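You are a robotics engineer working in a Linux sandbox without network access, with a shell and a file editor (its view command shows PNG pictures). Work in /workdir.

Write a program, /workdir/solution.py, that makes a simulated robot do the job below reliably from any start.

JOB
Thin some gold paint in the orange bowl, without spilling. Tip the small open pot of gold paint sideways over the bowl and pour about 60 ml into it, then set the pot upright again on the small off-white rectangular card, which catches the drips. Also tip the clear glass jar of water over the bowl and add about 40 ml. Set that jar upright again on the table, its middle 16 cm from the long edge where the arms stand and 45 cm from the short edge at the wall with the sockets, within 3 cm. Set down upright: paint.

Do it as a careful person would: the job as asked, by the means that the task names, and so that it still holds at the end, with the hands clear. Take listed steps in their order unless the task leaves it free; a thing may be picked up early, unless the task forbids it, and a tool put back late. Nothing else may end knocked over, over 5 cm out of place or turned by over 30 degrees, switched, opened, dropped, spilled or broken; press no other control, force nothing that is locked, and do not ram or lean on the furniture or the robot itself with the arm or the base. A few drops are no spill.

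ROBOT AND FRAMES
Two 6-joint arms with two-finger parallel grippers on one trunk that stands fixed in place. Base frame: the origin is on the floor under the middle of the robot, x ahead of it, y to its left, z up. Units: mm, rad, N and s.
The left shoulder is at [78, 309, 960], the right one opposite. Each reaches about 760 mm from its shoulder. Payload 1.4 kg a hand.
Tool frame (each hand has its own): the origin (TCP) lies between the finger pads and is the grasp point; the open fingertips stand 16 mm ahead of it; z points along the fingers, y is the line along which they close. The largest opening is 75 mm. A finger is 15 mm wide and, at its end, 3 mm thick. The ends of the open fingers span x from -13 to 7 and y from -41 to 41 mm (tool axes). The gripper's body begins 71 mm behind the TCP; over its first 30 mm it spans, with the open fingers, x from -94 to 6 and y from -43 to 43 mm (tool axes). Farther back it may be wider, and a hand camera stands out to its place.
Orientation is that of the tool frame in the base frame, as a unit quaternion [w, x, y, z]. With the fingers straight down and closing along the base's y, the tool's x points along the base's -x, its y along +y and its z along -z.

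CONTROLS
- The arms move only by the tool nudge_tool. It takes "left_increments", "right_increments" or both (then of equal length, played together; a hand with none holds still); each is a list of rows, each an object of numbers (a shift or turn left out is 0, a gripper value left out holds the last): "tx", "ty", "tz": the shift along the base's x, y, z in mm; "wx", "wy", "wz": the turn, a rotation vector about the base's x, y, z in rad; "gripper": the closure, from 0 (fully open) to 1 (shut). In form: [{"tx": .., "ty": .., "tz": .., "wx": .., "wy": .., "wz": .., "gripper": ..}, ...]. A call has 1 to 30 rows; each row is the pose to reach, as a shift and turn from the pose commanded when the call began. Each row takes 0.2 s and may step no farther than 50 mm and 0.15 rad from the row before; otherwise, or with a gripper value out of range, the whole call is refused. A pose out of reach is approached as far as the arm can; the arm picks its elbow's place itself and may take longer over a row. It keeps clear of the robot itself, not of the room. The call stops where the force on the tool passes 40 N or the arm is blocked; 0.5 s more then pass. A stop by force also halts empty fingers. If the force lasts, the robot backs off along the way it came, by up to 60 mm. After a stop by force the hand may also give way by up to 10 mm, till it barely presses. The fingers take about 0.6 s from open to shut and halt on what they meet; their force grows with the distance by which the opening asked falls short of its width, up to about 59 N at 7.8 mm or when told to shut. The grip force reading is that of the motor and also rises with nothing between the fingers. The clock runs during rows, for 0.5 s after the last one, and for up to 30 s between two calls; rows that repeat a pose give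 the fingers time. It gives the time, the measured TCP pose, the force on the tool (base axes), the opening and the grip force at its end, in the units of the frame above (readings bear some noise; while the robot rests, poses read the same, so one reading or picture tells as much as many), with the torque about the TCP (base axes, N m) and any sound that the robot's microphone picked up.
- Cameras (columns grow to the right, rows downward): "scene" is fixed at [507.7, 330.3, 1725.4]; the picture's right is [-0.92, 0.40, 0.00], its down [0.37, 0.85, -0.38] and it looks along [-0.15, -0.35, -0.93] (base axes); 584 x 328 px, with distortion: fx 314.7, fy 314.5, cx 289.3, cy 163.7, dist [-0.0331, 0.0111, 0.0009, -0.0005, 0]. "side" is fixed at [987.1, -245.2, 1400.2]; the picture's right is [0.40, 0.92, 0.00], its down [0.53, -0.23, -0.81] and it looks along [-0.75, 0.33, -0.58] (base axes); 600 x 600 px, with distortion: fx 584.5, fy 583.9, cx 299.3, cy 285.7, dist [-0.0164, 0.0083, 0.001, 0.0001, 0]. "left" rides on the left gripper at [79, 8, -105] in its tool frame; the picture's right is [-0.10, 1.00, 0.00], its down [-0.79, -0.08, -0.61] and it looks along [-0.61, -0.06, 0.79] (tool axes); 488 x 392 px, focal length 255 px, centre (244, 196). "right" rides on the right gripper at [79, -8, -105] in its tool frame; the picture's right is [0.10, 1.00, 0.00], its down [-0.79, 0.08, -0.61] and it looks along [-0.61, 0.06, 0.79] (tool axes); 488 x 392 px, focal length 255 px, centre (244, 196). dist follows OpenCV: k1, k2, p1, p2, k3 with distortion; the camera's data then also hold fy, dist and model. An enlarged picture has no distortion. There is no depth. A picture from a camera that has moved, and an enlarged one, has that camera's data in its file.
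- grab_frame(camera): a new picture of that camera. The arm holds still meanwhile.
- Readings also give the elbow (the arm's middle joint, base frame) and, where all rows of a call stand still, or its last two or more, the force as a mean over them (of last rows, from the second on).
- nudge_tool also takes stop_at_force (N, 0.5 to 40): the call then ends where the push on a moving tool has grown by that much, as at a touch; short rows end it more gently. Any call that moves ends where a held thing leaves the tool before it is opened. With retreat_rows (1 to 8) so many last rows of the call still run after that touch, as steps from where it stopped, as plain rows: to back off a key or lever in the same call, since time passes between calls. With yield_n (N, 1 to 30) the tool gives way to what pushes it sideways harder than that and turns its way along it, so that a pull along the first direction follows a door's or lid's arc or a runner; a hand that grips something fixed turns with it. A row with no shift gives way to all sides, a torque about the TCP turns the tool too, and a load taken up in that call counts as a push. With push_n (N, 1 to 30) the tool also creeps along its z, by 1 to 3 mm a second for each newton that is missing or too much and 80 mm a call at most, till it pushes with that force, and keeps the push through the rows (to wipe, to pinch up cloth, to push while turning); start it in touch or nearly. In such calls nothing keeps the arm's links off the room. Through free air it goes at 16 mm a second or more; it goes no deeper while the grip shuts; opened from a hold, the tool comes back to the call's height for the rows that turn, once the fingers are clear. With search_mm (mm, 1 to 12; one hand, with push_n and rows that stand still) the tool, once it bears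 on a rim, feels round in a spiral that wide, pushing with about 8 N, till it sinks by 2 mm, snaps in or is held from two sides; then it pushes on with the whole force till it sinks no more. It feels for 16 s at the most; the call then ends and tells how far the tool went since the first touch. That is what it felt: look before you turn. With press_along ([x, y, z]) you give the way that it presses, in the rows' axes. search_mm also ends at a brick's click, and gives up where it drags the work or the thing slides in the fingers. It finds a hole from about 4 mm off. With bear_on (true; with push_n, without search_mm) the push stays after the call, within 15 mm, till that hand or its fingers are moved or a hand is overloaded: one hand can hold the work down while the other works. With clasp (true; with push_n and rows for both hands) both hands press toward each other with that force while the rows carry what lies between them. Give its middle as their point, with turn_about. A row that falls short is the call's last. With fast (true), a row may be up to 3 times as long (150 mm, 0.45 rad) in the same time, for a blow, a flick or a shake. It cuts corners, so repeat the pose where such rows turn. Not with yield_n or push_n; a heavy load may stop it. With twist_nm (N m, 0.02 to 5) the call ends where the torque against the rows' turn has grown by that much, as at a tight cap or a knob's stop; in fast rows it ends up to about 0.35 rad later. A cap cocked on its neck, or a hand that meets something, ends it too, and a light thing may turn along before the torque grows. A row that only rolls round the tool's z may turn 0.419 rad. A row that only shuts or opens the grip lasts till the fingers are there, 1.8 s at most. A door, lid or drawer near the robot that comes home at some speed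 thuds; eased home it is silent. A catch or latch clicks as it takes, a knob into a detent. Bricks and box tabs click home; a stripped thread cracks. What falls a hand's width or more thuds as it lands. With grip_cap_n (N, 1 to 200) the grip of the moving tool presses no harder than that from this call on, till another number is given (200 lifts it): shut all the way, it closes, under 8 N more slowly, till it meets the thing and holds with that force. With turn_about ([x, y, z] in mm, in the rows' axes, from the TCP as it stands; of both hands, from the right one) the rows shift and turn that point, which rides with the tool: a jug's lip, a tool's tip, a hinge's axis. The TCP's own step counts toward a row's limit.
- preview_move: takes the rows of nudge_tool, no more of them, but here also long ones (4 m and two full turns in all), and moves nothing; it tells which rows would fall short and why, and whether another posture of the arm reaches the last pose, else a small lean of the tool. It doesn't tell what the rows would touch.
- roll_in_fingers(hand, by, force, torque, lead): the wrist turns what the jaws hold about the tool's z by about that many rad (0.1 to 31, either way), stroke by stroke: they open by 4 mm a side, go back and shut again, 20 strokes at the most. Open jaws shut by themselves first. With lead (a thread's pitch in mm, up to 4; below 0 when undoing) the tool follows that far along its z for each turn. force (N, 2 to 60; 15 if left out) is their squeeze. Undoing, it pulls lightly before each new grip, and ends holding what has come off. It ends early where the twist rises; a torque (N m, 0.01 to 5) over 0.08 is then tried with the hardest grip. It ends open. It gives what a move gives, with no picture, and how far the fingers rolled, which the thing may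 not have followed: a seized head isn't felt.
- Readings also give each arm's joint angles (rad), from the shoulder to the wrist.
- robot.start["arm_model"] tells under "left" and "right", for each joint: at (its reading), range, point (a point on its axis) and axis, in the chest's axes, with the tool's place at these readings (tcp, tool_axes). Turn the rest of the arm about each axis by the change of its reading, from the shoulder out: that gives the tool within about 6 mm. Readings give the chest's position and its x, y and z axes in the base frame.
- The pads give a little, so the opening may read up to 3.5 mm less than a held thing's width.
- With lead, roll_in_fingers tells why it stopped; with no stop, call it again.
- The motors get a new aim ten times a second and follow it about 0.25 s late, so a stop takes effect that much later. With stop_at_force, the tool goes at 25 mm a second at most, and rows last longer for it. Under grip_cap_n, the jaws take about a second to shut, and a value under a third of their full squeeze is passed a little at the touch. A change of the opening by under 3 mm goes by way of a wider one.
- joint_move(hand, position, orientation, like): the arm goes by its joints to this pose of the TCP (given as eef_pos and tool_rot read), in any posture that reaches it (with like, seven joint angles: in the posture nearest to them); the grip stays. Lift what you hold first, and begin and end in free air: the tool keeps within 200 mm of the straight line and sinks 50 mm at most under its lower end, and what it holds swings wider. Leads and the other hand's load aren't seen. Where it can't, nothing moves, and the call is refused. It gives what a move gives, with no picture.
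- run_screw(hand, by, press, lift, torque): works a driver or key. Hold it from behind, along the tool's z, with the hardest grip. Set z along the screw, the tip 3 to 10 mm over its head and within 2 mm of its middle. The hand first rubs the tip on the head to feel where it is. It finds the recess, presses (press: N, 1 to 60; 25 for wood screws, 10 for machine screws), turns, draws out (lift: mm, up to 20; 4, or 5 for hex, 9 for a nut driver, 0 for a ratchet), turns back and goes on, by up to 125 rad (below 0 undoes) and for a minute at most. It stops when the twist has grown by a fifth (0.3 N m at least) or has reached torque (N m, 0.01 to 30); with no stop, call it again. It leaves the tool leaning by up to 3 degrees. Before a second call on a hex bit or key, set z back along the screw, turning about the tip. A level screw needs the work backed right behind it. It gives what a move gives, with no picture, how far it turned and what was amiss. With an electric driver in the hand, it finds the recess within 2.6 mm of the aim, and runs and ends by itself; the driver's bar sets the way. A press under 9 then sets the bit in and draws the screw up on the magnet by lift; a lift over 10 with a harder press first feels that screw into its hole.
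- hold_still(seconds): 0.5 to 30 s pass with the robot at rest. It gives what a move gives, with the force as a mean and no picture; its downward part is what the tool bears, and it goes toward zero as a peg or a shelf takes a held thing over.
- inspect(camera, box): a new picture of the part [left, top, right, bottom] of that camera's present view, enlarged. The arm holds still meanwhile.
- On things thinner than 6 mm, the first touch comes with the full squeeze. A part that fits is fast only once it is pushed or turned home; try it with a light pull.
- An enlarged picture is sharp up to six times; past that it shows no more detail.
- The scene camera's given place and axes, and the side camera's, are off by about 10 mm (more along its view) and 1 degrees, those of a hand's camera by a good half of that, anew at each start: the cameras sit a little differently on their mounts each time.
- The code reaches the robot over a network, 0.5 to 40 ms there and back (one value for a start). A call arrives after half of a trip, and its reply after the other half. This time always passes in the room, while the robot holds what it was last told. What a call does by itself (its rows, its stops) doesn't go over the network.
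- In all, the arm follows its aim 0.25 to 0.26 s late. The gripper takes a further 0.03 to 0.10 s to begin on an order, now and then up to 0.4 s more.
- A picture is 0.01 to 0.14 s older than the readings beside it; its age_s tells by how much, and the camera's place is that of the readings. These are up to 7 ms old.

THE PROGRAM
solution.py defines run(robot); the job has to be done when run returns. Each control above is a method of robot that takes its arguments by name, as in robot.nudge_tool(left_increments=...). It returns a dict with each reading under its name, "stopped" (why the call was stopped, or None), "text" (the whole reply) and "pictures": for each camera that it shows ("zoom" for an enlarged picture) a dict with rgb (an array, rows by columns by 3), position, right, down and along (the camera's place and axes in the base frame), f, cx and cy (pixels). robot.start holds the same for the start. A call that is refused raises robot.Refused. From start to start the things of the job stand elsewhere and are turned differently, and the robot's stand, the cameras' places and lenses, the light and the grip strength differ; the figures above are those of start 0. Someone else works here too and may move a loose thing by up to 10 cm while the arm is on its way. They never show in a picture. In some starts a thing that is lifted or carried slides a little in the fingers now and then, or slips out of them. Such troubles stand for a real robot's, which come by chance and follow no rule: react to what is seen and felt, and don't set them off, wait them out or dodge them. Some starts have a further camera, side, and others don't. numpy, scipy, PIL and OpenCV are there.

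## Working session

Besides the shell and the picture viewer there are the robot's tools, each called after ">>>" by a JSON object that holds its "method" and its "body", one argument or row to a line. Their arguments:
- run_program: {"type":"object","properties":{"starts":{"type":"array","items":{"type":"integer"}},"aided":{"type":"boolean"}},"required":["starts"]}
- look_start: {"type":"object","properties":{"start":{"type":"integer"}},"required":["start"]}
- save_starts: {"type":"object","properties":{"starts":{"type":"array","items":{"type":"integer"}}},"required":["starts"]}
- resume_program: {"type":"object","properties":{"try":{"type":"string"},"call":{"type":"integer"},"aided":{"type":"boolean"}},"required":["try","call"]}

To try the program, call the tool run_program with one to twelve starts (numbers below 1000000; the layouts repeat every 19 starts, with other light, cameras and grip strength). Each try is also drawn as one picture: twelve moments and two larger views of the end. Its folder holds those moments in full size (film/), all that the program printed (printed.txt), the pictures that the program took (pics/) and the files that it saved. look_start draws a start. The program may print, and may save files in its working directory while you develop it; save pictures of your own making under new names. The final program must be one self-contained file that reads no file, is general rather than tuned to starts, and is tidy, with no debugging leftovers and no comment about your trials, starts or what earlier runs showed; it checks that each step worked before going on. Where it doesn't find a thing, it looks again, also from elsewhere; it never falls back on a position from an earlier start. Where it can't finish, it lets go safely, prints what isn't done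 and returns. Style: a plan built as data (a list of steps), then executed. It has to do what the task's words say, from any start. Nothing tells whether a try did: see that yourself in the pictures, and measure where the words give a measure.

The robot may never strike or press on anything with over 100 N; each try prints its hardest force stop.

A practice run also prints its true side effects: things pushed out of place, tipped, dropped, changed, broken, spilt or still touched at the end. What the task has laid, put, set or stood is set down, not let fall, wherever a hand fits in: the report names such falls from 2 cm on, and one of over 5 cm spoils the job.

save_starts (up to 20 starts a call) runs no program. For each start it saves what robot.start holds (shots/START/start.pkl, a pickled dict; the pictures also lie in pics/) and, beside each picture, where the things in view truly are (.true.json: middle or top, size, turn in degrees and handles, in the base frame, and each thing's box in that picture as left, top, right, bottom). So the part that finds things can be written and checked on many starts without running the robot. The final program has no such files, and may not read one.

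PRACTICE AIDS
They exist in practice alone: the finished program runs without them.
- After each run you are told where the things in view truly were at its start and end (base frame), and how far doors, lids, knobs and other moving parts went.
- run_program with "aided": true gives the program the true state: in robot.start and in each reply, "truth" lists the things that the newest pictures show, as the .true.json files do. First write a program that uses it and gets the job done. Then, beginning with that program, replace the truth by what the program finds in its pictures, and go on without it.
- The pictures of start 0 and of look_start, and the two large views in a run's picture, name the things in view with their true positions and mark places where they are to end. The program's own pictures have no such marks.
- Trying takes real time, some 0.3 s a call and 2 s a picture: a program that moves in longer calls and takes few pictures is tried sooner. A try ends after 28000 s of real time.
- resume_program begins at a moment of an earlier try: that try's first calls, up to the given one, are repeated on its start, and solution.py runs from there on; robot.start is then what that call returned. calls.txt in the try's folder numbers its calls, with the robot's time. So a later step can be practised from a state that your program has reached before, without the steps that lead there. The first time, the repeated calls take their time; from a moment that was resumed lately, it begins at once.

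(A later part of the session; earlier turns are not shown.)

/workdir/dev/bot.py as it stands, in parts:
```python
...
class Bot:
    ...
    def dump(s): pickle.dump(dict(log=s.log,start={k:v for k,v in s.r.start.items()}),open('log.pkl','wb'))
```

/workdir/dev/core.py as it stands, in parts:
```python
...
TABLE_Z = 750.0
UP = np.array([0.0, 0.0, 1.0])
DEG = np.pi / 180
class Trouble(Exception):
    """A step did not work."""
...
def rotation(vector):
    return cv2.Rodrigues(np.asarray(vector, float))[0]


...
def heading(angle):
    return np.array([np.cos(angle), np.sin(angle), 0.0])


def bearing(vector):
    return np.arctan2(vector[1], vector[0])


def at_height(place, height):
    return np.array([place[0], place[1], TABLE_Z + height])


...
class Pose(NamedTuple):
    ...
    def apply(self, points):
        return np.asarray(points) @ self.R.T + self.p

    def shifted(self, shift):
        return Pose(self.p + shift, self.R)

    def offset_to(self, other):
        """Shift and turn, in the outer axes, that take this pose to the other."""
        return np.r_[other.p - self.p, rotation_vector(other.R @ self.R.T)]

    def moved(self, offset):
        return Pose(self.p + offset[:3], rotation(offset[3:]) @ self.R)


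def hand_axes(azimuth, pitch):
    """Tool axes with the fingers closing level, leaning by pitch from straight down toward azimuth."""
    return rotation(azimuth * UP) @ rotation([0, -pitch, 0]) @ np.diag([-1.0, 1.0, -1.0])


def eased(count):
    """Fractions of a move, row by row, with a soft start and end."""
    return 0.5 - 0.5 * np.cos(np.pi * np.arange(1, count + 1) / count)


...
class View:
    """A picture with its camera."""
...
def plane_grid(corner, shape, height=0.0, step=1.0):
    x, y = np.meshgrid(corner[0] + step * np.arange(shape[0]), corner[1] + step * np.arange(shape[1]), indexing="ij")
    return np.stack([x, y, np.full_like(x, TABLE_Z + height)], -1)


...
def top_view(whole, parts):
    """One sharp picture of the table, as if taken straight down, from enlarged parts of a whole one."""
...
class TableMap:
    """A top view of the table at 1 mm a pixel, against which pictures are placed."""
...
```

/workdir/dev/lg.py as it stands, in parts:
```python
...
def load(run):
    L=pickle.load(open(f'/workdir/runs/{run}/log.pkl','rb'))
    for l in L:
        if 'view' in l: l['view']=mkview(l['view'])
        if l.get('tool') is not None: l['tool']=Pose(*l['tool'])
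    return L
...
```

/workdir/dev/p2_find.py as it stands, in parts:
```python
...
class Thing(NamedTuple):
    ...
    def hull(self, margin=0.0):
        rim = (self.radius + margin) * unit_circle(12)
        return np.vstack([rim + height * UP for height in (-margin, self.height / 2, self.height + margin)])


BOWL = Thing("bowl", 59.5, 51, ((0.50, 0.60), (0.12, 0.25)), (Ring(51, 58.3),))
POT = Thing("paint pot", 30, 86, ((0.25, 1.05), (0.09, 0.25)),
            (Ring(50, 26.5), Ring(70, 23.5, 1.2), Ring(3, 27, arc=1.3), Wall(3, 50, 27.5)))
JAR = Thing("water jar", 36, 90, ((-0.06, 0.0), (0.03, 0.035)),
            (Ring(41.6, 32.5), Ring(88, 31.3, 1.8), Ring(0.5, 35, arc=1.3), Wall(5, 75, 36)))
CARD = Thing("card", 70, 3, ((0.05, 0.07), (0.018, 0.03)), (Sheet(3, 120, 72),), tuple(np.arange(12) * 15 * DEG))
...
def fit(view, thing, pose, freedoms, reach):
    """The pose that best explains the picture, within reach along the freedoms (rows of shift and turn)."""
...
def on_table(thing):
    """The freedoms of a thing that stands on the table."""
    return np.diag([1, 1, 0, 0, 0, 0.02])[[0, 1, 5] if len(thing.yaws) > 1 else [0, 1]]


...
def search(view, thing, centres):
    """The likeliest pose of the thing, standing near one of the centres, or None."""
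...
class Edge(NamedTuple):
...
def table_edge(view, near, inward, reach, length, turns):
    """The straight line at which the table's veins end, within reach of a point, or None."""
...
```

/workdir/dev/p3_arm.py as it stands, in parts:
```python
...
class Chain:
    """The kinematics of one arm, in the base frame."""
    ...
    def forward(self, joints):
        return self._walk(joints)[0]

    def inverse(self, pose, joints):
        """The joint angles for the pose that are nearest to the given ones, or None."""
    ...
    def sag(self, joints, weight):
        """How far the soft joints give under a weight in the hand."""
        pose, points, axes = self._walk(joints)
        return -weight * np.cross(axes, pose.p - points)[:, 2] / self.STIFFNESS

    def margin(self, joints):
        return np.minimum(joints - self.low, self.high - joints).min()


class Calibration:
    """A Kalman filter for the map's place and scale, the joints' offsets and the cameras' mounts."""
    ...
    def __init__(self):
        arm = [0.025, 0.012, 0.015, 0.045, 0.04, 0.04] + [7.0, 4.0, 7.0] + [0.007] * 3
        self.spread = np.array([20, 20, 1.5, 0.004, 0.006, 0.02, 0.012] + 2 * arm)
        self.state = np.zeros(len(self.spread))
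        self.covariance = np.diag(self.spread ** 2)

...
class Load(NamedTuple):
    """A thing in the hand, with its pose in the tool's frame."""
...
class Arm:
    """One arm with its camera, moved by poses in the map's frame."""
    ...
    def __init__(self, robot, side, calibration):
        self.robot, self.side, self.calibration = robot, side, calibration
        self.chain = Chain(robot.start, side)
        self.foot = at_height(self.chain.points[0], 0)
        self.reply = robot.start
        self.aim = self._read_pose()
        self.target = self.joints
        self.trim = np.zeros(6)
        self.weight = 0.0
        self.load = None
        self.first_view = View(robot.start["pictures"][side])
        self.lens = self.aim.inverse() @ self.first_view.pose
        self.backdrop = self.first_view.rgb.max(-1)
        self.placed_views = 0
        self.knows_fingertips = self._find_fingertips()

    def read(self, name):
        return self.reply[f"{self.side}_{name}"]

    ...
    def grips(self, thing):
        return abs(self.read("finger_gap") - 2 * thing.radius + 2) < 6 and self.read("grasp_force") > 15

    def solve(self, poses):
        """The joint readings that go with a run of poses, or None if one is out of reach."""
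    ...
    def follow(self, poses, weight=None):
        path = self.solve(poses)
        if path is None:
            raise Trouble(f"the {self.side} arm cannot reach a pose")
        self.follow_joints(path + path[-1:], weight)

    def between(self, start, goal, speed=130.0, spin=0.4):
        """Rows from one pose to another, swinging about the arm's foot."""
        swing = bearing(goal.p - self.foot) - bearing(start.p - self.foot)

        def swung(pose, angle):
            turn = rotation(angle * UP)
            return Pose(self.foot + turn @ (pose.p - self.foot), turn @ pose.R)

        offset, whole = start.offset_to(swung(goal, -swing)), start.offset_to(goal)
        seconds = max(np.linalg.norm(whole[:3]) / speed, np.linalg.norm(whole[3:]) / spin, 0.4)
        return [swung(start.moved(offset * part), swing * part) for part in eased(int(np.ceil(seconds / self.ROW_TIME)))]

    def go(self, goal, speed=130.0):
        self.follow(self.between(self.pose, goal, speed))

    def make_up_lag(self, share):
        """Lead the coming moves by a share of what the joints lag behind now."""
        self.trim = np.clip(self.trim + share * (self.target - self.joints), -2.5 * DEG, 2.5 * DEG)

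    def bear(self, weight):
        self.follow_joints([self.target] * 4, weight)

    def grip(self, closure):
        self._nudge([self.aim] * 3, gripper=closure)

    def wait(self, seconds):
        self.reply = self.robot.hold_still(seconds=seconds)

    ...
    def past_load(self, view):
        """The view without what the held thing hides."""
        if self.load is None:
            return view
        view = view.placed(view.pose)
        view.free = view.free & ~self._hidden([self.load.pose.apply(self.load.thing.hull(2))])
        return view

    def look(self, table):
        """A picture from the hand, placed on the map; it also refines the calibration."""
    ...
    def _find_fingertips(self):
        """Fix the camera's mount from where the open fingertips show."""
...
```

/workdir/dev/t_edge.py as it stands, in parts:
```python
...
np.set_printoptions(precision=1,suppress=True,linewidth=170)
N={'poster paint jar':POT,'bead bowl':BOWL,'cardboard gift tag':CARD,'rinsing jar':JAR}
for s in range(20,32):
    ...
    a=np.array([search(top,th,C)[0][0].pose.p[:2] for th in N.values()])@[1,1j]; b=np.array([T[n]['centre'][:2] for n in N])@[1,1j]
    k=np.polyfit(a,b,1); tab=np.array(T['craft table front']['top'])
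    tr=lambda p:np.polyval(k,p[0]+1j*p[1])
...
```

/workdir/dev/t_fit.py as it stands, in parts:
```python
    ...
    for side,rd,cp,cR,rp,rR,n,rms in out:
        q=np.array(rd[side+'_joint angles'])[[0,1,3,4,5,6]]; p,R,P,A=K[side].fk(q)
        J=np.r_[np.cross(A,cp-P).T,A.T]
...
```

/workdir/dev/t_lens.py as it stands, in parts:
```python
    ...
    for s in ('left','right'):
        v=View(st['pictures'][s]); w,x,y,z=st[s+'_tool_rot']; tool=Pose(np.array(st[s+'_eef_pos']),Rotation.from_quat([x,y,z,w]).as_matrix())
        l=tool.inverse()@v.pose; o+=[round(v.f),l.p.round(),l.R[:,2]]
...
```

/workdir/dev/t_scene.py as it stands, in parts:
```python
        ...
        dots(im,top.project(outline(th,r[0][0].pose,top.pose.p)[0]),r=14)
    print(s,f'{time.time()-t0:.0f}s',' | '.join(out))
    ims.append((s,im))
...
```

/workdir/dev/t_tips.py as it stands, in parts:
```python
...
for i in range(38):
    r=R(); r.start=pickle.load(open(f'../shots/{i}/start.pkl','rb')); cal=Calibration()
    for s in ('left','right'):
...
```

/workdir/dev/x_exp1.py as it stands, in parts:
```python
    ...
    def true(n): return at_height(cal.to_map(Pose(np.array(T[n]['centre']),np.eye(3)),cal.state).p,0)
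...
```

View /workdir/m.png

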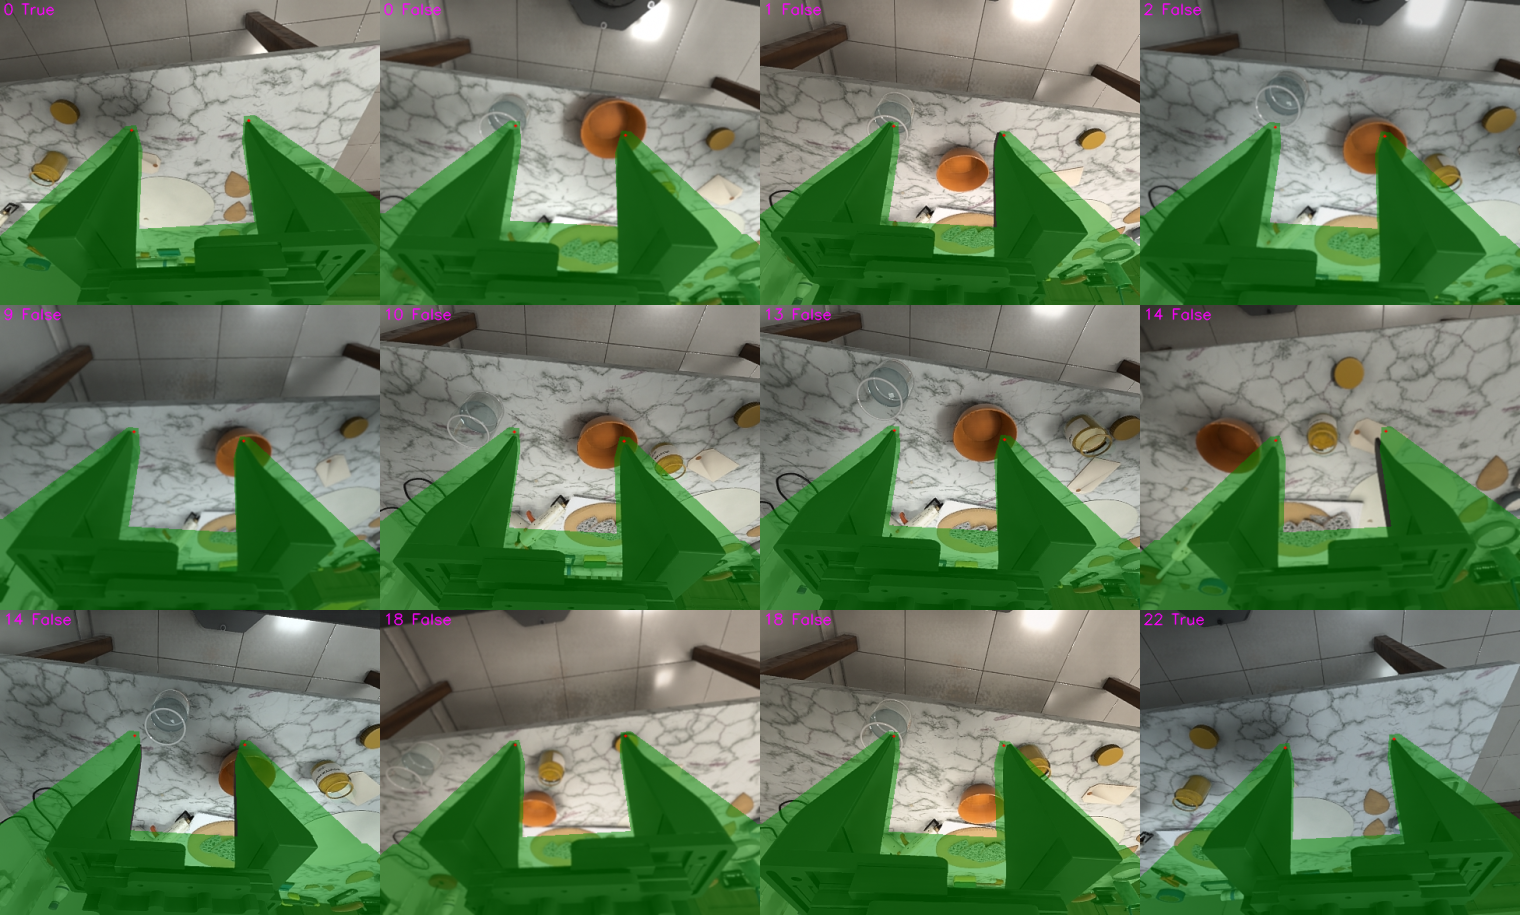

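```bash
cd /workdir/dev; python3 - <<'E'
s=open('p3_arm.py').read()
s=s.replace("[7.0, 4.0, 7.0]","[5.0, 4.0, 8.0]").replace("self.knows_fingertips = self._find_fingertips()\n\n    def read","self.knows_fingertips = False\n\n    def read")
s=s.replace('''            self.knows_fingertips = self._find_fingertips()
''','''            self.knows_fingertips = self.placed_views > 0 and self._find_fingertips()
''')
open('p3_arm.py','w').write(s)
E
cat > p4_room.py <<'E'


# ---------------------------------------------------------------- choosing poses

GRASP = Pose(44 * UP, hand_axes(0, 48 * DEG))
CARRY_HEIGHT = 80.0


def standing(place, azimuth, height=0.0):
    return Pose(at_height(place, height), rotation(azimuth * UP))


def backed(pose, distance):
    return pose.shifted(-distance * pose.R[:, 2])


class Room:
    """What is known of the table and the things on it, and how much room they leave a hand."""

    HAND = np.array([[0, 39, 14, 8], [-8, 42, -15, 14], [-15, 47, -40, 20], [-15, 55, -65, 22], [-60, 50, -66, 18]])
    HAND = np.vstack([HAND, HAND * [1, -1, 1, 1],
                      [[-44, 0, -85, 45], [-44, 0, -130, 42], [-44, 0, -185, 48], [84, 0, -112, 27]]])
    CAMERA = HAND[-1, :3]
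    BEAM_EDGE, BEAM_ROOM, SHOULDER_ROOM = np.array([135.0, 860.0]), 52.0, 95.0

    def __init__(self):
        self.places = {}
        self.front = None
        self.wall = None

    def spots(self, near=None, reach=0.0):
        """Places where a thing may stand, all or those within reach of a place."""
        spots = plane_grid(TableMap.CORNER, np.array(TableMap.SHAPE) // 4, step=4).reshape(-1, 3)
        depth = (spots - self.front.point) @ self.front.inward
        spots = spots[(depth > 5) & (depth < 400)]
        return spots if near is None else spots[np.linalg.norm(spots - at_height(near, 0), axis=1) < reach]

    @staticmethod
    def balls(arm, pose):
        """Centres and radii of balls that cover the hand and what it holds."""
        held = np.zeros((0, 3)) if arm.load is None else arm.load.pose.apply(arm.load.thing.hull())
        return pose.apply(np.vstack([Room.HAND[:, :3], held])), np.r_[Room.HAND[:, 3], np.zeros(len(held))]

    def clearance(self, arm, pose, joints, spared):
        """The least room that the arm has at this pose: to things, the wall, the robot's body and its joints' ends."""
        camera = arm.chain.forward(joints).apply(self.CAMERA)
        gaps = [250 * (arm.chain.margin(joints) - 3 * DEG),
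                np.linalg.norm(np.maximum(camera[[0, 2]] - self.BEAM_EDGE, 0)) - self.BEAM_ROOM,
                np.linalg.norm((camera - arm.foot)[:2]) - self.SHOULDER_ROOM]
        centres, radii = self.balls(arm, pose)
        if self.wall is not None:
            gaps.append(((centres - self.wall.point) @ self.wall.inward - radii).min())
        for thing, place in self.places.items():
            if thing not in spared:
                aside = np.linalg.norm((centres - place.p)[:, :2], axis=1) - thing.radius
                above = centres[:, 2] - TABLE_Z - thing.height
                gaps.append((np.hypot(aside.clip(0), above.clip(0)) - radii).min())
        return min(gaps)

    def choose(self, arm, options, spared=()):
        """Of the options, each a choice, its poses and its price, the choice that is roomiest for its price."""
        best, least = None, np.inf
        for choice, poses, price in sorted(options, key=lambda option: option[2]):
            path = arm.solve(poses) if price < least else None
            if path is not None:
                room = min(self.clearance(arm, pose, joints, (CARD, *spared)) for pose, joints in zip(poses, path))
                if room > 1 and np.exp(-room / 15) + price < least:
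                    best, least = choice, np.exp(-room / 15) + price
        if best is None:
            raise Trouble(f"the {arm.side} arm has no room")
        return best

    def route(self, arm, goal, spared=()):
        """Rows to the goal: straight there, or up, across and down."""
        start = arm.pose
        options = []
        for price, extra in ((0, None), (0.03, 0), (0.06, 35), (0.09, 75)):
            corners = [start, goal]
            if extra is not None:
                top = max(start.p[2], goal.p[2]) + extra
                corners[1:1] = [end.shifted((top - end.p[2]) * UP) for end in corners if top > end.p[2] + 1]
            rows = [row for a, b in zip(corners, corners[1:]) for row in arm.between(a, b)]
            options.append((rows, [row for row in rows if np.linalg.norm(row.p - start.p) > 15] or rows[-1:], price))
        return self.choose(arm, options, spared)

    def overlook(self, arm, place):
        """A pose from which the empty hand's camera looks down on the place, clear of the fingers."""
        options = []
        for pitch in (0, 9, 18, 28, 38):
            for turn in (0, -25, 25):
                axes = hand_axes(bearing(place - arm.foot) + turn * DEG, pitch * DEG)
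                pose = Pose(at_height(place, 40) - axes @ (arm.lens.p + 285 * np.array([-0.34, 0, 0.94])), axes)
                options.append((pose, [pose], abs(pitch - 16) / 150 + abs(turn) / 250))
        return self.choose(arm, options)

    def grasp_azimuth(self, arm, vessel, place, grasp):
        """The side from which the hand best takes the vessel at a place, or leaves it there."""
        options = []
        for turn in range(-80, 81, 8):
            azimuth = bearing(place - arm.foot) + turn * DEG
            pose = standing(place, azimuth) @ grasp
            poses = [backed(pose, 75).shifted(50 * UP), backed(pose, 75), backed(pose, 35), pose,
                     pose.shifted(CARRY_HEIGHT * UP)]
            options.append((azimuth, poses, 0.25 * (turn * DEG) ** 2))
        return self.choose(arm, options, (vessel,))

    def tipped(self, arm, pouring, stance, tilt):
        """The tool's pose with the held vessel's lip over the bowl, tipped by tilt."""
        azimuth, aside = stance
        toward = heading(azimuth + aside)
        axes = rotation(tilt * np.cross(UP, toward)) @ rotation(azimuth * UP)
        lip = axes @ (pouring.lip * heading(aside) + arm.load.thing.height * UP)
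        pose = Pose(self.places[BOWL].p + pouring.lead * toward - lip, axes) @ arm.load.pose.inverse()
        centres, radii = self.balls(arm, pose)
        room = np.interp(tilt, [0, 40 * DEG], [CARRY_HEIGHT - BOWL.height, 13])
        return pose.shifted((TABLE_Z + BOWL.height + room - (centres[:, 2] - radii).min()) * UP)

    def stance(self, arm, pouring, tilt):
        """The hand's azimuth for a pour, and how far aside from that the vessel tips."""
        options = []
        for turn in range(-60, 61, 12):
            for aside in (-90, -78, -66, -54, 54, 66, 78, 90):
                stance = bearing(self.places[BOWL].p - arm.foot) + turn * DEG, aside * DEG
                poses = [self.tipped(arm, pouring, stance, part * tilt) for part in (0, 0.4, 0.75, 1.05)]
                options.append((stance, poses, 0.2 * (turn * DEG) ** 2 + 0.3 * ((abs(aside) - 54) * DEG) ** 2))
        return self.choose(arm, options, (BOWL,))
E
cat > p5_job.py <<'E'


# ---------------------------------------------------------------- the job

class Pouring(NamedTuple):
    """How a vessel is handled: by which arm, its weight full and poured, and how it is tipped."""
    side: str
    vessel: Thing
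    weights: tuple
    lip: float
    lead: float
    tilt: float
    hold: float
    drip: float


PAINT = Pouring("left", POT, (3.2, 2.5), lip=21, lead=10, tilt=78 * DEG, hold=6, drip=5)
WATER = Pouring("right", JAR, (3.0, 2.6), lip=32, lead=8, tilt=65 * DEG, hold=3, drip=2)
JAR_SPOT = {"front": 160.0, "wall": 450.0}
DRY_TILT = 45 * DEG


def apart(a, b):
    return np.linalg.norm((a - b)[:2])


class Job:
    """The steps of the job. Each checks its work and raises Trouble if it has not worked."""

    def __init__(self, robot):
        self.robot = robot
        calibration = Calibration()
        self.arms = {side: Arm(robot, side, calibration) for side in ("left", "right")}
        self.room = Room()
        self.table = None
        self.poured = set()

    # looking

    def travel(self, arm, goal, spared=()):
        arm.follow(self.room.route(arm, goal, spared))

    def park(self, arm):
        azimuth = {"left": 50, "right": -35}[arm.side] * DEG
        if arm.load is None:
            goal = Pose(at_height(arm.foot + 265 * heading(azimuth), 270), hand_axes(azimuth, 15 * DEG))
        else:
            goal = standing(arm.foot + 380 * heading(azimuth / 3), azimuth / 3, 150) @ arm.load.pose.inverse()
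        if np.linalg.norm(goal.p - arm.pose.p) > 30:
            self.travel(arm, goal)

    def scene(self):
        """A sharp top view from the scene camera, with the arms out of the way."""
        for arm in self.arms.values():
            self.park(arm)
        whole = View(self.robot.grab_frame(camera="scene")["pictures"]["scene"])
        corners = [np.array([i, j]) * 0.324 * whole.size for i in range(3) for j in range(3)]
        boxes = [np.r_[corner, corner + 0.352 * whole.size].astype(int).tolist() for corner in corners]
        return top_view(whole, [View(self.robot.inspect(camera="scene", box=box)["pictures"]["zoom"]) for box in boxes])

    def look_down(self, arm, place):
        self.travel(arm, self.room.overlook(arm, place))
        return arm.look(self.table)

    def note(self, view, things):
        """Enter those of the things that the view shows anywhere on the table."""
        for thing in things:
            found = search(view, thing, self.room.spots())
            if found is not None:
                self.room.places[thing] = found

    def hunt(self, thing):
        """Look for a thing that is not where it was: from above, then along the table with the free hands."""
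        self.room.places.pop(thing, None)
        held = [arm.load.thing for arm in self.arms.values() if arm.load is not None]
        self.note(self.scene(), [other for other in (BOWL, POT, JAR, CARD) if other not in held])
        along = np.cross(UP, self.room.front.inward)
        for arm in self.arms.values():
            for aside in (-200, 0, 200):
                if thing not in self.room.places and arm.load is None:
                    reach = (arm.foot - self.room.front.point) @ along + aside
                    self.note(self.look_down(arm, self.room.front.point + 130 * self.room.front.inward + reach * along), [thing])
            self.park(arm)
        if thing not in self.room.places:
            raise Trouble(f"the {thing.name} is nowhere to be seen")

    def still_there(self, arm, view, thing, slack):
        """Bring the thing's place up to date from the view. Tells whether it was within slack of its old place."""
        before = self.room.places[thing].p
        found = search(arm.past_load(view), thing, self.room.spots(before, 140))
        if found is None:
            self.hunt(thing)
            return False
        self.room.places[thing] = found
        return apart(found.p, before) < slack

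    def locate(self, arm, thing):
        """Hold the empty hand over the thing and fix its place. Gives the view."""
        if thing not in self.room.places:
            self.hunt(thing)
        for _ in range(4):
            view = self.look_down(arm, self.room.places[thing].p)
            if self.still_there(arm, view, thing, 45):
                return view
        raise Trouble(f"the {thing.name} does not stay where it is seen")

    def check_hold(self, arm):
        """Look at the held vessel and take in how it has slid in the fingers. Gives the view."""
        view = arm.look(self.table)
        vessel, tool = arm.load.thing, arm.pose
        if not arm.grips(vessel):
            raise Trouble(f"the {vessel.name} has slipped out of the fingers")
        return view

    # steps

    def survey(self):
        top = self.scene()
        self.table = TableMap(top)
        self.room.front = table_edge(top, at_height((380, -100), 0), heading(0), 190, 900, np.arange(-12, 12.1, 0.5) * DEG)
        if self.room.front is None:
            raise Trouble("the table's long edge is not to be seen")
        self.note(top, (BOWL, POT, JAR, CARD))

    def find_wall(self):
        arm, front = self.arms["right"], self.room.front
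        inward = np.cross(UP, front.inward)
        arm.look(self.table)
        seen = []
        for azimuth, back in ((-65, 90), (-50, 110), (-75, 50), (-40, 70)):
            beside = front.point + ((arm.foot - front.point) @ inward - back) * inward
            self.travel(arm, Pose(at_height(beside + 80 * front.inward, 235), hand_axes(azimuth * DEG, 25 * DEG)))
            edge = table_edge(arm.look(self.table), beside + 110 * front.inward - 300 * inward, inward, 220, 190, [0])
            if edge is not None:
                for other in seen:
                    if apart(edge.point, other.point) < 18:
                        self.room.wall = Edge((edge.point + other.point) / 2, inward)
                        return self.park(arm)
                seen.append(edge)
        raise Trouble("the table's short edge is not to be seen")

    def jar_spot(self):
        edges = (self.room.front, JAR_SPOT["front"]), (self.room.wall, JAR_SPOT["wall"])
        return at_height(sum((edge.point @ edge.inward + distance) * edge.inward for edge, distance in edges), 0)

    def pick_up(self, pouring):
        arm, vessel = self.arms[pouring.side], pouring.vessel
        if arm.load is not None:
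            return
        self.locate(arm, vessel)
        place = self.room.places[vessel].p
        azimuth = self.room.grasp_azimuth(arm, vessel, place, GRASP)
        self.travel(arm, backed(standing(place, azimuth) @ GRASP, 75))
        for distance in (50, 28, 0, None):
            sighting = fit(arm.look(self.table), vessel, standing(place, azimuth), on_table(vessel), 6)
            self.mark("approach", sighting, place)
            ahead = (sighting.pose.p - place) @ heading(azimuth) * heading(azimuth)
            place = sighting.pose.p - ahead
            if distance is not None:
                arm.make_up_lag(0.7)
                arm.go(backed(standing(place, azimuth) @ GRASP, distance), speed=35)
        arm.grip(1.0)
        if not arm.grips(vessel):
            raise Trouble(f"the fingers have not closed on the {vessel.name}")
        local = arm.pose.inverse() @ standing(place, azimuth)
        arm.load = Load(vessel, local.shifted([0, -local.apply(GRASP.p)[1], 0]))
        self.check_hold(arm)
        arm.trim *= 0
        arm.bear(pouring.weights[pouring in self.poured])
        arm.go(standing(place, azimuth, CARRY_HEIGHT) @ arm.load.pose.inverse(), speed=60)
        del self.room.places[vessel]
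        self.check_hold(arm)

    def tip(self, arm, pouring, stance, start, end, rate, weight=None):
        count = int(np.ceil(abs(end - start) / rate / arm.ROW_TIME))
        arm.follow([self.room.tipped(arm, pouring, stance, start + part * (end - start)) for part in eased(count)], weight)

    def pour(self, pouring):
        self.pick_up(pouring)
        arm = self.arms[pouring.side]
        for _ in range(4):
            stance = self.room.stance(arm, pouring, pouring.tilt)
            self.travel(arm, self.room.tipped(arm, pouring, stance, 0))
            if not self.still_there(arm, self.check_hold(arm), BOWL, 15):
                continue
            arm.make_up_lag(0.5)
            self.tip(arm, pouring, stance, 0, DRY_TILT, 18 * DEG)
            view = self.check_hold(arm)
            self.mark("bowl45", search(arm.past_load(view), BOWL, self.room.spots(self.room.places[BOWL].p, 140)), self.room.places[BOWL].p)
            arm.make_up_lag(0.7)
            self.empty(arm, pouring, stance)
            self.check_hold(arm)
            return
        raise Trouble("the bowl does not stay where it is seen")

    def empty(self, arm, pouring, stance):
        self.tip(arm, pouring, stance, DRY_TILT, pouring.tilt, 8 * DEG, pouring.weights[1])
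        self.poured.add(pouring)
        arm.wait(pouring.hold)
        self.tip(arm, pouring, stance, pouring.tilt, 0, 25 * DEG)
        arm.wait(pouring.drip)

    def set_down(self, pouring, support):
        self.pick_up(pouring)
        arm, vessel = self.arms[pouring.side], pouring.vessel
        arm.trim *= 0
        for _ in range(4):
            place = self.jar_spot() if support is None else self.room.places[support].p
            azimuth = self.room.grasp_azimuth(arm, vessel, place, arm.load.pose.inverse())
            if support is None:
                break
            self.travel(arm, standing(place - 65 * heading(azimuth), azimuth, CARRY_HEIGHT) @ arm.load.pose.inverse())
            if self.still_there(arm, self.check_hold(arm), support, 20):
                place = self.room.places[support].p
                break
        else:
            raise Trouble(f"the {support.name} does not stay where it is seen")
        floor = 0 if support is None else support.height
        self.travel(arm, standing(place, azimuth, floor + 30) @ arm.load.pose.inverse())
        self.check_hold(arm)
        for height in (12, 0):
            arm.make_up_lag(0.7)
            arm.go(standing(place, azimuth, floor + height) @ arm.load.pose.inverse(), speed=25)
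        arm.bear(0.0)
        self.check_hold(arm)
        self.room.places[vessel] = standing((arm.pose @ arm.load.pose).p, 0)
        arm.grip(0.0)
        arm.load = None
        self.mark("open", fit(arm.look(self.table), vessel, self.room.places[vessel], on_table(vessel), 6), place)
        arm.trim *= 0
        arm.go(backed(arm.pose, 75), speed=40)
        self.locate(arm, vessel)
        self.mark("placed", self.room.places[vessel], place)

    def look_at_bowl(self, side):
        self.locate(self.arms[side], BOWL)

    def rest(self, side):
        self.park(self.arms[side])


PLAN = [
    ("look over the table", Job.survey),
    ("find the table's short edge", Job.find_wall),
    ("find the bowl", Job.look_at_bowl, "left"),
    ("pick up the paint pot", Job.pick_up, PAINT),
    ("pour 60 ml of paint into the bowl", Job.pour, PAINT),
    ("set the paint pot on the card", Job.set_down, PAINT, CARD),
    ("check the bowl", Job.look_at_bowl, "left"),
    ("take the left hand away", Job.rest, "left"),
    ("find the bowl", Job.look_at_bowl, "right"),
    ("pick up the water jar", Job.pick_up, WATER),
    ("pour 40 ml of water into the bowl", Job.pour, WATER),
    ("set the water jar on its spot", Job.set_down, WATER, None),
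    ("check the bowl", Job.look_at_bowl, "right"),
    ("take the right hand away", Job.rest, "right"),
]


def run(robot):
    job = Job(robot)
    for name, step, *arguments in PLAN:
        step(job, *arguments)
E
cat > d_log.py <<'E'


# ======== development logging (not part of the final program)
import pickle, time, traceback, sys
np.set_printoptions(precision=1,suppress=True,linewidth=200)
LOG=[]; MOVES=[]; OUT=open('log.txt','w'); T0=time.time(); CUR={}
def say(*a): print('%4d %5.1f'%(time.time()-T0,CUR.get('t',0)),*a,file=OUT,flush=True)
def keep(tag,view,a=None,**k):
    LOG.append(dict(tag=tag,t=CUR.get('t'),view=dict(vars(view),pose=tuple(view.pose),free=np.packbits(view.free)),tool=None if a is None else tuple(a.pose),
        side=None if a is None else a.side,load=None if a is None or a.load is None else (a.load.thing.name,tuple(a.load.pose)),gap=None if a is None else a.read('finger_gap'),
        places={t.name:tuple(p) for t,p in CUR['job'].room.places.items()},truth=CUR.get('truth'),**k))
class Spy:
    def __init__(s,r): s._r=r; s.start=r.start; s.Refused=r.Refused
    def __getattr__(s,n):
        f=getattr(s._r,n)
        def g(**k):
            r=f(**k); CUR['t']=r.get('time_s',CUR.get('t',0)); CUR['truth']=r.get('truth')
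            if r.get('stopped'): say('STOPPED',n,r['stopped'],repr(r['text'][-400:]))
            if 'heard' in r['text'] or 'sound' in r['text']: say('SOUND',[l for l in r['text'].split('\n') if 'heard' in l or 'sound' in l])
            return r
        return g
def wrap(cls,name,after=None,before=None):
    f=getattr(cls,name)
    def g(self,*a,**k):
        if before: before(self,*a,**k)
        r=f(self,*a,**k)
        if after: after(self,r,*a,**k)
        return r
    setattr(cls,name,g)
def caller():
    return '>'.join(f.name for f in traceback.extract_stack() if hasattr(Job,f.name))
def after_look(a,v,table):
    keep(caller(),v,a,n=a.placed_views); tr=[(t['centre'],t['tilt']) for t in (CUR.get('truth') or []) if a.load is not None and t['name']=={POT:'poster paint jar',JAR:'rinsing jar'}[a.load.thing]]
    ves='' if a.load is None else a.pose@a.load.pose
    say('look',len(LOG)-1,caller(),a.placed_views,a.knows_fingertips,'gap',a.read('finger_gap'),*([] if a.load is None else ['ves',ves.apply(a.load.thing.height/2*UP),round(np.arccos(min(1,ves.R[2,2]))/DEG,1),tr]))
def after_follow(a,r,path,weight=None):
    MOVES.append(dict(side=a.side,path=np.array(path),trim=a.trim.copy(),weight=a.weight,got=a.joints,sag=a.chain.sag(a.joints,1.0),force=a.read('force'),held=a.load is not None,who=caller()))
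    e=a.chain.forward(a.target).offset_to(a.chain.forward(a.joints)); R=a.chain.forward(a.target).R
    say('  move',a.side[0],len(path),a.pose.p.round(),'err',e[:3],'lat %.1f'%(e[:3]@R[:,1]),e[3:]/DEG,'F',a.read('force'),a.read('finger_gap'))
wrap(Arm,'look',after_look); wrap(Arm,'follow_joints',after_follow)
wrap(Arm,'grip',lambda a,r,c:say('  grip',c,a.read('finger_gap'),a.read('grasp_force'),a.pose.p))
wrap(Job,'scene',lambda j,r:keep('top',r))
wrap(Job,'hunt',None,lambda j,t:say('HUNT',t.name))
wrap(Job,'note',lambda j,r,v,t:say('note',{t.name:p.p[:2] for t,p in j.room.places.items()}))
wrap(Job,'still_there',lambda j,r,a,v,t,s:say('  there',t.name,r,j.room.places[t].p[:2],'shift',j.room.places[t].p[:2]-CUR['was']),lambda j,a,v,t,s:CUR.update(was=j.room.places[t].p[:2]))
wrap(Room,'grasp_azimuth',lambda r,az,a,v,p,g:say('  azimuth',round(az/DEG),'radial',round(bearing(p-a.foot)/DEG)))
wrap(Room,'stance',lambda r,s,a,*k:say('  stance',np.array(s)/DEG,'radial',round(bearing(r.places[BOWL].p-a.foot)/DEG)))
def mark(self,tag,s,ref):
    if isinstance(s,Sighting): say('  mark',tag,s.pose.p-ref,round(float(s.score),2))
    else: say('  mark',tag,None if s is None else s.p-ref)
Job.mark=mark
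_init=Job.__init__
def init(self,robot): CUR['job']=self; _init(self,robot)
Job.__init__=init
_run=run
def run(robot):
    try: _run(Spy(robot))
    except BaseException: say(traceback.format_exc()); print(traceback.format_exc()[-300:])
    finally:
        j=CUR['job']; say('END',None if j.room.wall is None else j.jar_spot(),{t.name:p.p[:2] for t,p in j.room.places.items()})
        pickle.dump(LOG,open('log.pkl','wb')); pickle.dump(MOVES,open('moves.pkl','wb'))
E
cat > x_dry.py <<'E'
def empty(self,arm,pouring,stance): self.tip(arm,pouring,stance,DRY_TILT,0,25*DEG)
Job.empty=empty
E
cat > mk.sh <<'E'
#!/bin/bash
cd /workdir/dev; cat p1_geometry.py p2_find.py p3_arm.py p4_room.py p5_job.py > core.py; cat core.py "$@" > ../solution.py; python3 -c "import core" 
E
chmod +x mk.sh; ./mk.sh d_log.py x_dry.py
python3 - <<'E'
s=open('/workdir/dev/lg.py').read()
s=s.replace("    return v\n","    elif v.free.ndim==1: v.free=np.unpackbits(v.free)[:v.rgb.shape[0]*v.rgb.shape[1]].reshape(v.rgb.shape[:2])>0\n    return v\n",1)
open('/workdir/dev/lg.py','w').write(s)
E
cat > t_plan.py <<'E'
from lg import *
import json,time,sys
np.set_printoptions(precision=0,suppress=True,linewidth=200)
N={'poster paint jar':POT,'bead bowl':BOWL,'cardboard gift tag':CARD,'rinsing jar':JAR}
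class R: pass
def put(a,pose):
    q=a.solve([pose]); assert q is not None
    full=np.zeros(7); full[Chain.JOINTS]=q[0]; a.reply=dict(a.reply); a.reply[a.side+'_joint angles']=full; p=a.chain.forward(q[0]); a.reply[a.side+'_eef_pos']=p.p; x,y,z,w=Rotation.from_matrix(p.R).as_quat(); a.reply[a.side+'_tool_rot']=[w,x,y,z]
def fake(self,poses,weight=None):
    path=self.solve(poses); assert path is not None,'path'
    P=[self.pose]+list(poses); st=np.array([a.offset_to(b) for a,b in zip(P,P[1:])]); assert np.linalg.norm(st[:,:3],axis=1).max()<47 and np.linalg.norm(st[:,3:],axis=1).max()<0.14,('step',np.linalg.norm(st[:,:3],axis=1).max(),np.linalg.norm(st[:,3:],axis=1).max())
    for p in poses[::3]+poses[-1:]: put(self,p)
    self.rows=getattr(self,'rows',0)+len(poses)
Arm.follow=fake
rng=np.random.default_rng(int(sys.argv[1])); move=float(sys.argv[2])
for i in range(19):
    r=R(); r.start=pickle.load(open(f'../shots/{i}/start.pkl','rb')); T={}
    for f in ('scene','side','left','right'):
        try: T.update({t['name']:t for t in json.load(open(f'../shots/{i}/pics/000_{f}.true.json'))['things']})
        except FileNotFoundError: pass
    j=Job(r); room=j.room; tab=np.array(T['craft table front']['top']); room.front=Edge(tab-[125,0,0],heading(0)); room.wall=Edge(tab-[0,750,0],heading(np.pi/2))
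    room.places={th:standing(T[n]['centre'],0) for n,th in N.items()}; note=''
    if move:
        th=list(N.values())[rng.integers(4)]
        for k in range(99):
            p=room.places[th].p+rng.uniform(50,move)*heading(rng.uniform(0,7))
            if p[0]>tab[0]-125+th.radius*0.9 and all(apart(p,o.p)>t.radius+th.radius+20 for t,o in room.places.items() if t is not th): room.places[th]=standing(p,0); note=f'{th.name} {p[:2]}'; break
    out=[]; t0=time.time()
    try:
        for a in j.arms.values(): j.park(a)
        for po in (PAINT,WATER):
            a=j.arms[po.side]; v=po.vessel; P=room.places[v].p
            j.travel(a,room.overlook(a,room.places[BOWL].p)); j.travel(a,room.overlook(a,P))
            az=room.grasp_azimuth(a,v,P,GRASP); out.append(f'{v.name[:5]} g{(az-bearing(P-a.foot))/DEG:.0f}'); G=standing(P,az)@GRASP
            j.travel(a,backed(G,75)); a.go(G); a.load=Load(v,GRASP.inverse()); a.go(G.shifted(80*UP)); del room.places[v]
            s=room.stance(a,po,po.tilt); out.append(f's{(s[0]-bearing(room.places[BOWL].p-a.foot))/DEG:.0f}/{s[1]/DEG:.0f}')
            j.travel(a,room.tipped(a,po,s,0)); j.tip(a,po,s,0,po.tilt,18*DEG); j.tip(a,po,s,po.tilt,0,25*DEG)
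            P=room.places[CARD].p if po is PAINT else j.jar_spot(); az=room.grasp_azimuth(a,v,P,GRASP); out.append(f'p{(az-bearing(P-a.foot))/DEG:.0f}')
            if po is PAINT: j.travel(a,standing(P-65*heading(az),az,80)@GRASP)
            j.travel(a,standing(P,az,30)@GRASP); a.go(standing(P,az)@GRASP); a.load=None; room.places[v]=standing(P,0); a.go(backed(a.pose,75)); j.travel(a,room.overlook(a,P)); j.travel(a,room.overlook(a,room.places[BOWL].p)); j.park(a); out.append(f'rows {a.rows}')
    except (Trouble,AssertionError) as e:
        import traceback; out.append('FAIL '+repr(e)+str([f.name+':'+str(f.lineno) for f in traceback.extract_tb(e.__traceback__)]))
    print(i,f'{time.time()-t0:.0f}s',*out,note)
E
python3 t_plan.py 0 0
```

```text
0 9s paint g0 s-12/-54 p0 rows 174 water g40 s0/54 p0 rows 153 
1 9s paint g-16 s12/66 p0 rows 172 water g16 s0/-54 p8 rows 144 
2 9s paint g-8 s0/54 p24 rows 174 water g40 s0/54 p8 rows 157 
3 1s FAIL AssertionError(('step', np.float64(48.14877510902577), np.float64(0.10475789213223329)))['<module>:33', 'travel:889', 'fake:11'] 
4 1s FAIL AssertionError(('step', np.float64(47.367124197245474), np.float64(0.11107302563630064)))['<module>:33', 'travel:889', 'fake:11'] 
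5 1s FAIL AssertionError(('step', np.float64(47.1257322448731), np.float64(0.1247294023690073)))['<module>:33', 'travel:889', 'fake:11'] 
6 1s FAIL AssertionError(('step', np.float64(47.08230925373814), np.float64(0.10905003233112671)))['<module>:33', 'travel:889', 'fake:11'] 
7 10s paint g0 s-12/-54 p0 rows 170 water g-48 s12/54 p8 rows 172 
8 10s paint g0 s-12/-54 p0 rows 177 water g48 s12/54 p8 rows 153 
9 9s paint g0 s-12/-54 p0 rows 162 water g0 s0/54 p0 rows 145 
10 8s paint g-8 s-12/-54 p0 rows 164 water g-24 s0/54 p8 rows 148 
11 1s FAIL AssertionError(('step', np.float64(47.07040307796826), np.float64(0.11202155529451936)))['<module>:33', 'travel:889', 'fake:11'] 
12 9s paint g-32 s12/54 p24 rows 174 water g32 s0/-54 p8 rows 159 
13 9s paint g-16 s12/54 p0 rows 172 water g40 s0/54 p0 rows 147 
14 6s paint g-8 s0/54 p0 rows 163 water g32 s0/54 p8 rows 154 
15 9s paint g-16 s12/66 p0 rows 173 water g24 s0/54 p0 rows 143 
16 10s paint g0 s-12/-66 p0 rows 167 water g-40 s12/54 p0 rows 163 
17 8s paint g-8 s12/54 p0 rows 162 water g24 s0/54 p0 rows 150 
18 1s FAIL Trouble('the left arm has no room')['<module>:30', 'park:898', 'travel:889', 'route:806', 'choose:792'] 
```

```bash
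cd /workdir/dev; python3 - <<'E'
s=open('p3_arm.py').read()
a=s.index("        offset, whole = start.offset_to"); b=s.index("    def go(")
s=s[:a]+'''        def at(part):
            return swung(start.moved(offset * part), swing * part)

        offset = start.offset_to(swung(goal, -swing))
        paces = 20 * np.array([at(part).offset_to(at(part + 0.05)) for part in (0, 0.5, 0.95)])
        seconds = max(np.linalg.norm(paces[:, :3], axis=1).max() / speed, np.linalg.norm(paces[:, 3:], axis=1).max() / spin)
        return [at(part) for part in eased(max(2, int(np.ceil(seconds / self.ROW_TIME))))]

'''+s[b:]
open('p3_arm.py','w').write(s)
E
./mk.sh d_log.py x_dry.py; cat > t_18.py <<'E'
from lg import *
np.set_printoptions(precision=0,suppress=True,linewidth=200)
class R: pass
for i in range(19):
    r=R(); r.start=pickle.load(open(f'../shots/{i}/start.pkl','rb')); j=Job(r)
    print(i,*[(a.pose.p,a.joints/DEG,round(j.room.clearance(a,a.pose,a.joints,()))) for a in j.arms.values()]) if i in (0,3,14,18) else None
a=j.arms['left']; g=Pose(at_height(a.foot + 265 * heading(50*DEG), 270), hand_axes(50*DEG, 15 * DEG)); rows=a.between(a.pose,g); q=a.solve(rows)
print(None if q is None else [round(j.room.clearance(a,p,k,())) for p,k in zip(rows,q)])
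for p in rows: print(p.p,None if a.solve([p]) is None else a.solve([p])[0]/DEG)
E
python3 t_18.py
```

```text
0 (array([ 281.,  436., 1012.]), array([-27.,   6.,  91.,  83.,  91., -27.]), 10) (array([ 285., -172., 1012.]), array([25.,  6., 92., 82., 90., 25.]), 11)
3 (array([ 282.,  434., 1009.]), array([-26.,   6.,  92.,  82.,  91., -26.]), 13) (array([ 302., -151., 1015.]), array([28., 10., 85., 83., 90., 28.]), 8)
14 (array([ 325.,  226., 1012.]), array([14., 10., 86., 83., 90., 14.]), 8) (array([ 256.,  -95., 1012.]), array([41., 10., 87., 83., 90., 41.]), 8)
18 (array([ 248.,  111., 1033.]), array([39.,  7., 85., 88., 89., 39.]), -11) (array([ 294., -156., 1011.]), array([27.,  9., 87., 83., 90., 27.]), 8)
[-11, -10, -7, -3, 1, 6, 12, 19, 25, 32, 38, 44, 50, 54, 58, 61, 60, 60]
[ 250.  114. 1033.] [38.  7. 85. 88. 90. 38.]
[ 257.  121. 1032.] [36.  6. 86. 87. 90. 37.]
[ 268.  134. 1032.] [33.  6. 86. 87. 90. 36.]
[ 281.  151. 1031.] [29.  6. 87. 86. 90. 34.]
[ 295.  175. 1030.] [23.  5. 87. 85. 90. 32.]
[ 308.  203. 1030.] [17.  4. 88. 84. 91. 29.]
[ 318.  237. 1029.] [10.  3. 89. 82. 91. 26.]
[ 324.  273. 1027.] [ 3.  2. 90. 81. 91. 23.]
[ 325.  311. 1026.] [-5.  1. 92. 79. 91. 20.]
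[ 321.  349. 1025.] [-13.   0.  93.  78.  91.  16.]
[ 311.  385. 1024.] [-20.  -1.  94.  76.  91.  13.]
[ 298.  417. 1023.] [-27.  -2.  96.  75.  91.  10.]
[ 282.  445. 1022.] [-34.  -3.  97.  74.  91.   7.]
[ 266.  467. 1021.] [-39.  -4.  98.  73.  90.   5.]
[ 252.  483. 1021.] [-44.  -4.  98.  72.  90.   3.]
[ 240.  494. 1020.] [-47.  -5.  99.  71.  90.   1.]
[ 233.  501. 1020.] [-49.  -5.  99.  71.  90.   0.]
[ 230.  503. 1020.] [-50.  -5. 100.  71.  90.  -0.]
```

```bash
cd /workdir/dev; sed -i 's/gaps = \[250 \* (arm.chain.margin(joints) - 3 \* DEG),/gaps = [2 + 200 * (arm.chain.margin(joints + arm.joint_offsets)),/' p4_room.py; sed -i 's/2 + 200 \* (arm.chain.margin(joints + arm.joint_offsets)),/2 + 200 * max(arm.chain.margin(joints), 0),/' p4_room.py; ./mk.sh d_log.py x_dry.py; (python3 t_plan.py 1 100 > /tmp/b.txt &) ; python3 t_plan.py 0 0 | cut -c1-200 | grep -E "FAIL|^(3|4|5|6|11|18) "; sleep 15; cut -c1-220 /tmp/b.txt
```

```text
3 11s paint g0 s24/66 p0 rows 218 water g32 s0/-54 p16 rows 144 
4 10s paint g-8 s0/-66 p0 rows 191 water g-48 s0/54 p0 rows 166 
5 10s paint g-32 s12/54 p0 rows 188 water g-48 s0/54 p8 rows 181 
6 10s paint g-8 s0/66 p0 rows 194 water g48 s0/-54 p8 rows 164 
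11 11s paint g-8 s12/54 p8 rows 198 water g56 s0/-54 p8 rows 173 
18 9s paint g0 s12/66 p0 rows 200 water g24 s12/66 p0 rows 171 
0 10s paint g0 s12/54 p0 rows 206 water g40 s0/54 p8 rows 149 bowl [ 435. -111.]
1 10s paint g-16 s12/66 p0 rows 200 water g16 s0/-54 p8 rows 155 card [522. 271.]
2 10s paint g0 s-12/-54 p24 rows 189 water g40 s12/54 p8 rows 163 bowl [331. -12.]
3 11s paint g0 s24/66 p0 rows 218 water g32 s0/-54 p16 rows 144 water jar [ 366. -187.]
4 9s paint g0 s0/-66 p0 rows 188 water g-48 s0/54 p0 rows 166 paint pot [375.  -3.]
5 12s paint g-32 s12/54 p0 rows 188 water g-48 s0/54 p8 rows 189 water jar [ 321. -396.]
6 12s paint g-8 s0/66 p0 rows 194 water g-64 s0/-54 p8 rows 180 water jar [ 314. -303.]
7 10s paint g0 s-12/-54 p0 rows 188 water g-32 s12/54 p8 rows 156 water jar [ 400. -326.]
8 10s paint g0 s12/54 p0 rows 201 water g48 s0/54 p8 rows 148 bowl [383. -83.]
9 9s paint g0 s-12/-54 p0 rows 180 water g0 s0/54 p0 rows 157 card [505. 214.]
10 9s paint g-8 s-12/-54 p0 rows 184 water g0 s0/54 p8 rows 154 water jar [ 464. -332.]
11 11s paint g-8 s-12/-54 p8 rows 196 water g-32 s0/-54 p8 rows 167 water jar [ 386. -335.]
12 13s paint g-32 s12/54 p24 rows 197 water g16 s0/-54 p8 rows 166 water jar [380. -80.]
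13 10s paint g0 s12/54 p0 rows 189 water g40 s0/54 p0 rows 156 paint pot [445. 113.]
14 10s paint g-8 s0/54 p0 rows 176 water g32 s0/-54 p8 rows 171 card [538. 330.]
15 10s paint g-16 s-12/-66 p0 rows 197 water g-8 s0/54 p0 rows 158 water jar [ 436. -344.]
16 9s paint g0 s-12/-66 p0 rows 172 water g-40 s0/66 p0 rows 184 bowl [574.   6.]
17 8s paint g-8 s12/54 p0 rows 181 water g0 s0/-54 p0 rows 166 water jar [ 470. -303.]
18 9s paint g0 s12/66 p0 rows 200 water g0 s12/66 p0 rows 165 water jar [ 482. -233.]
```

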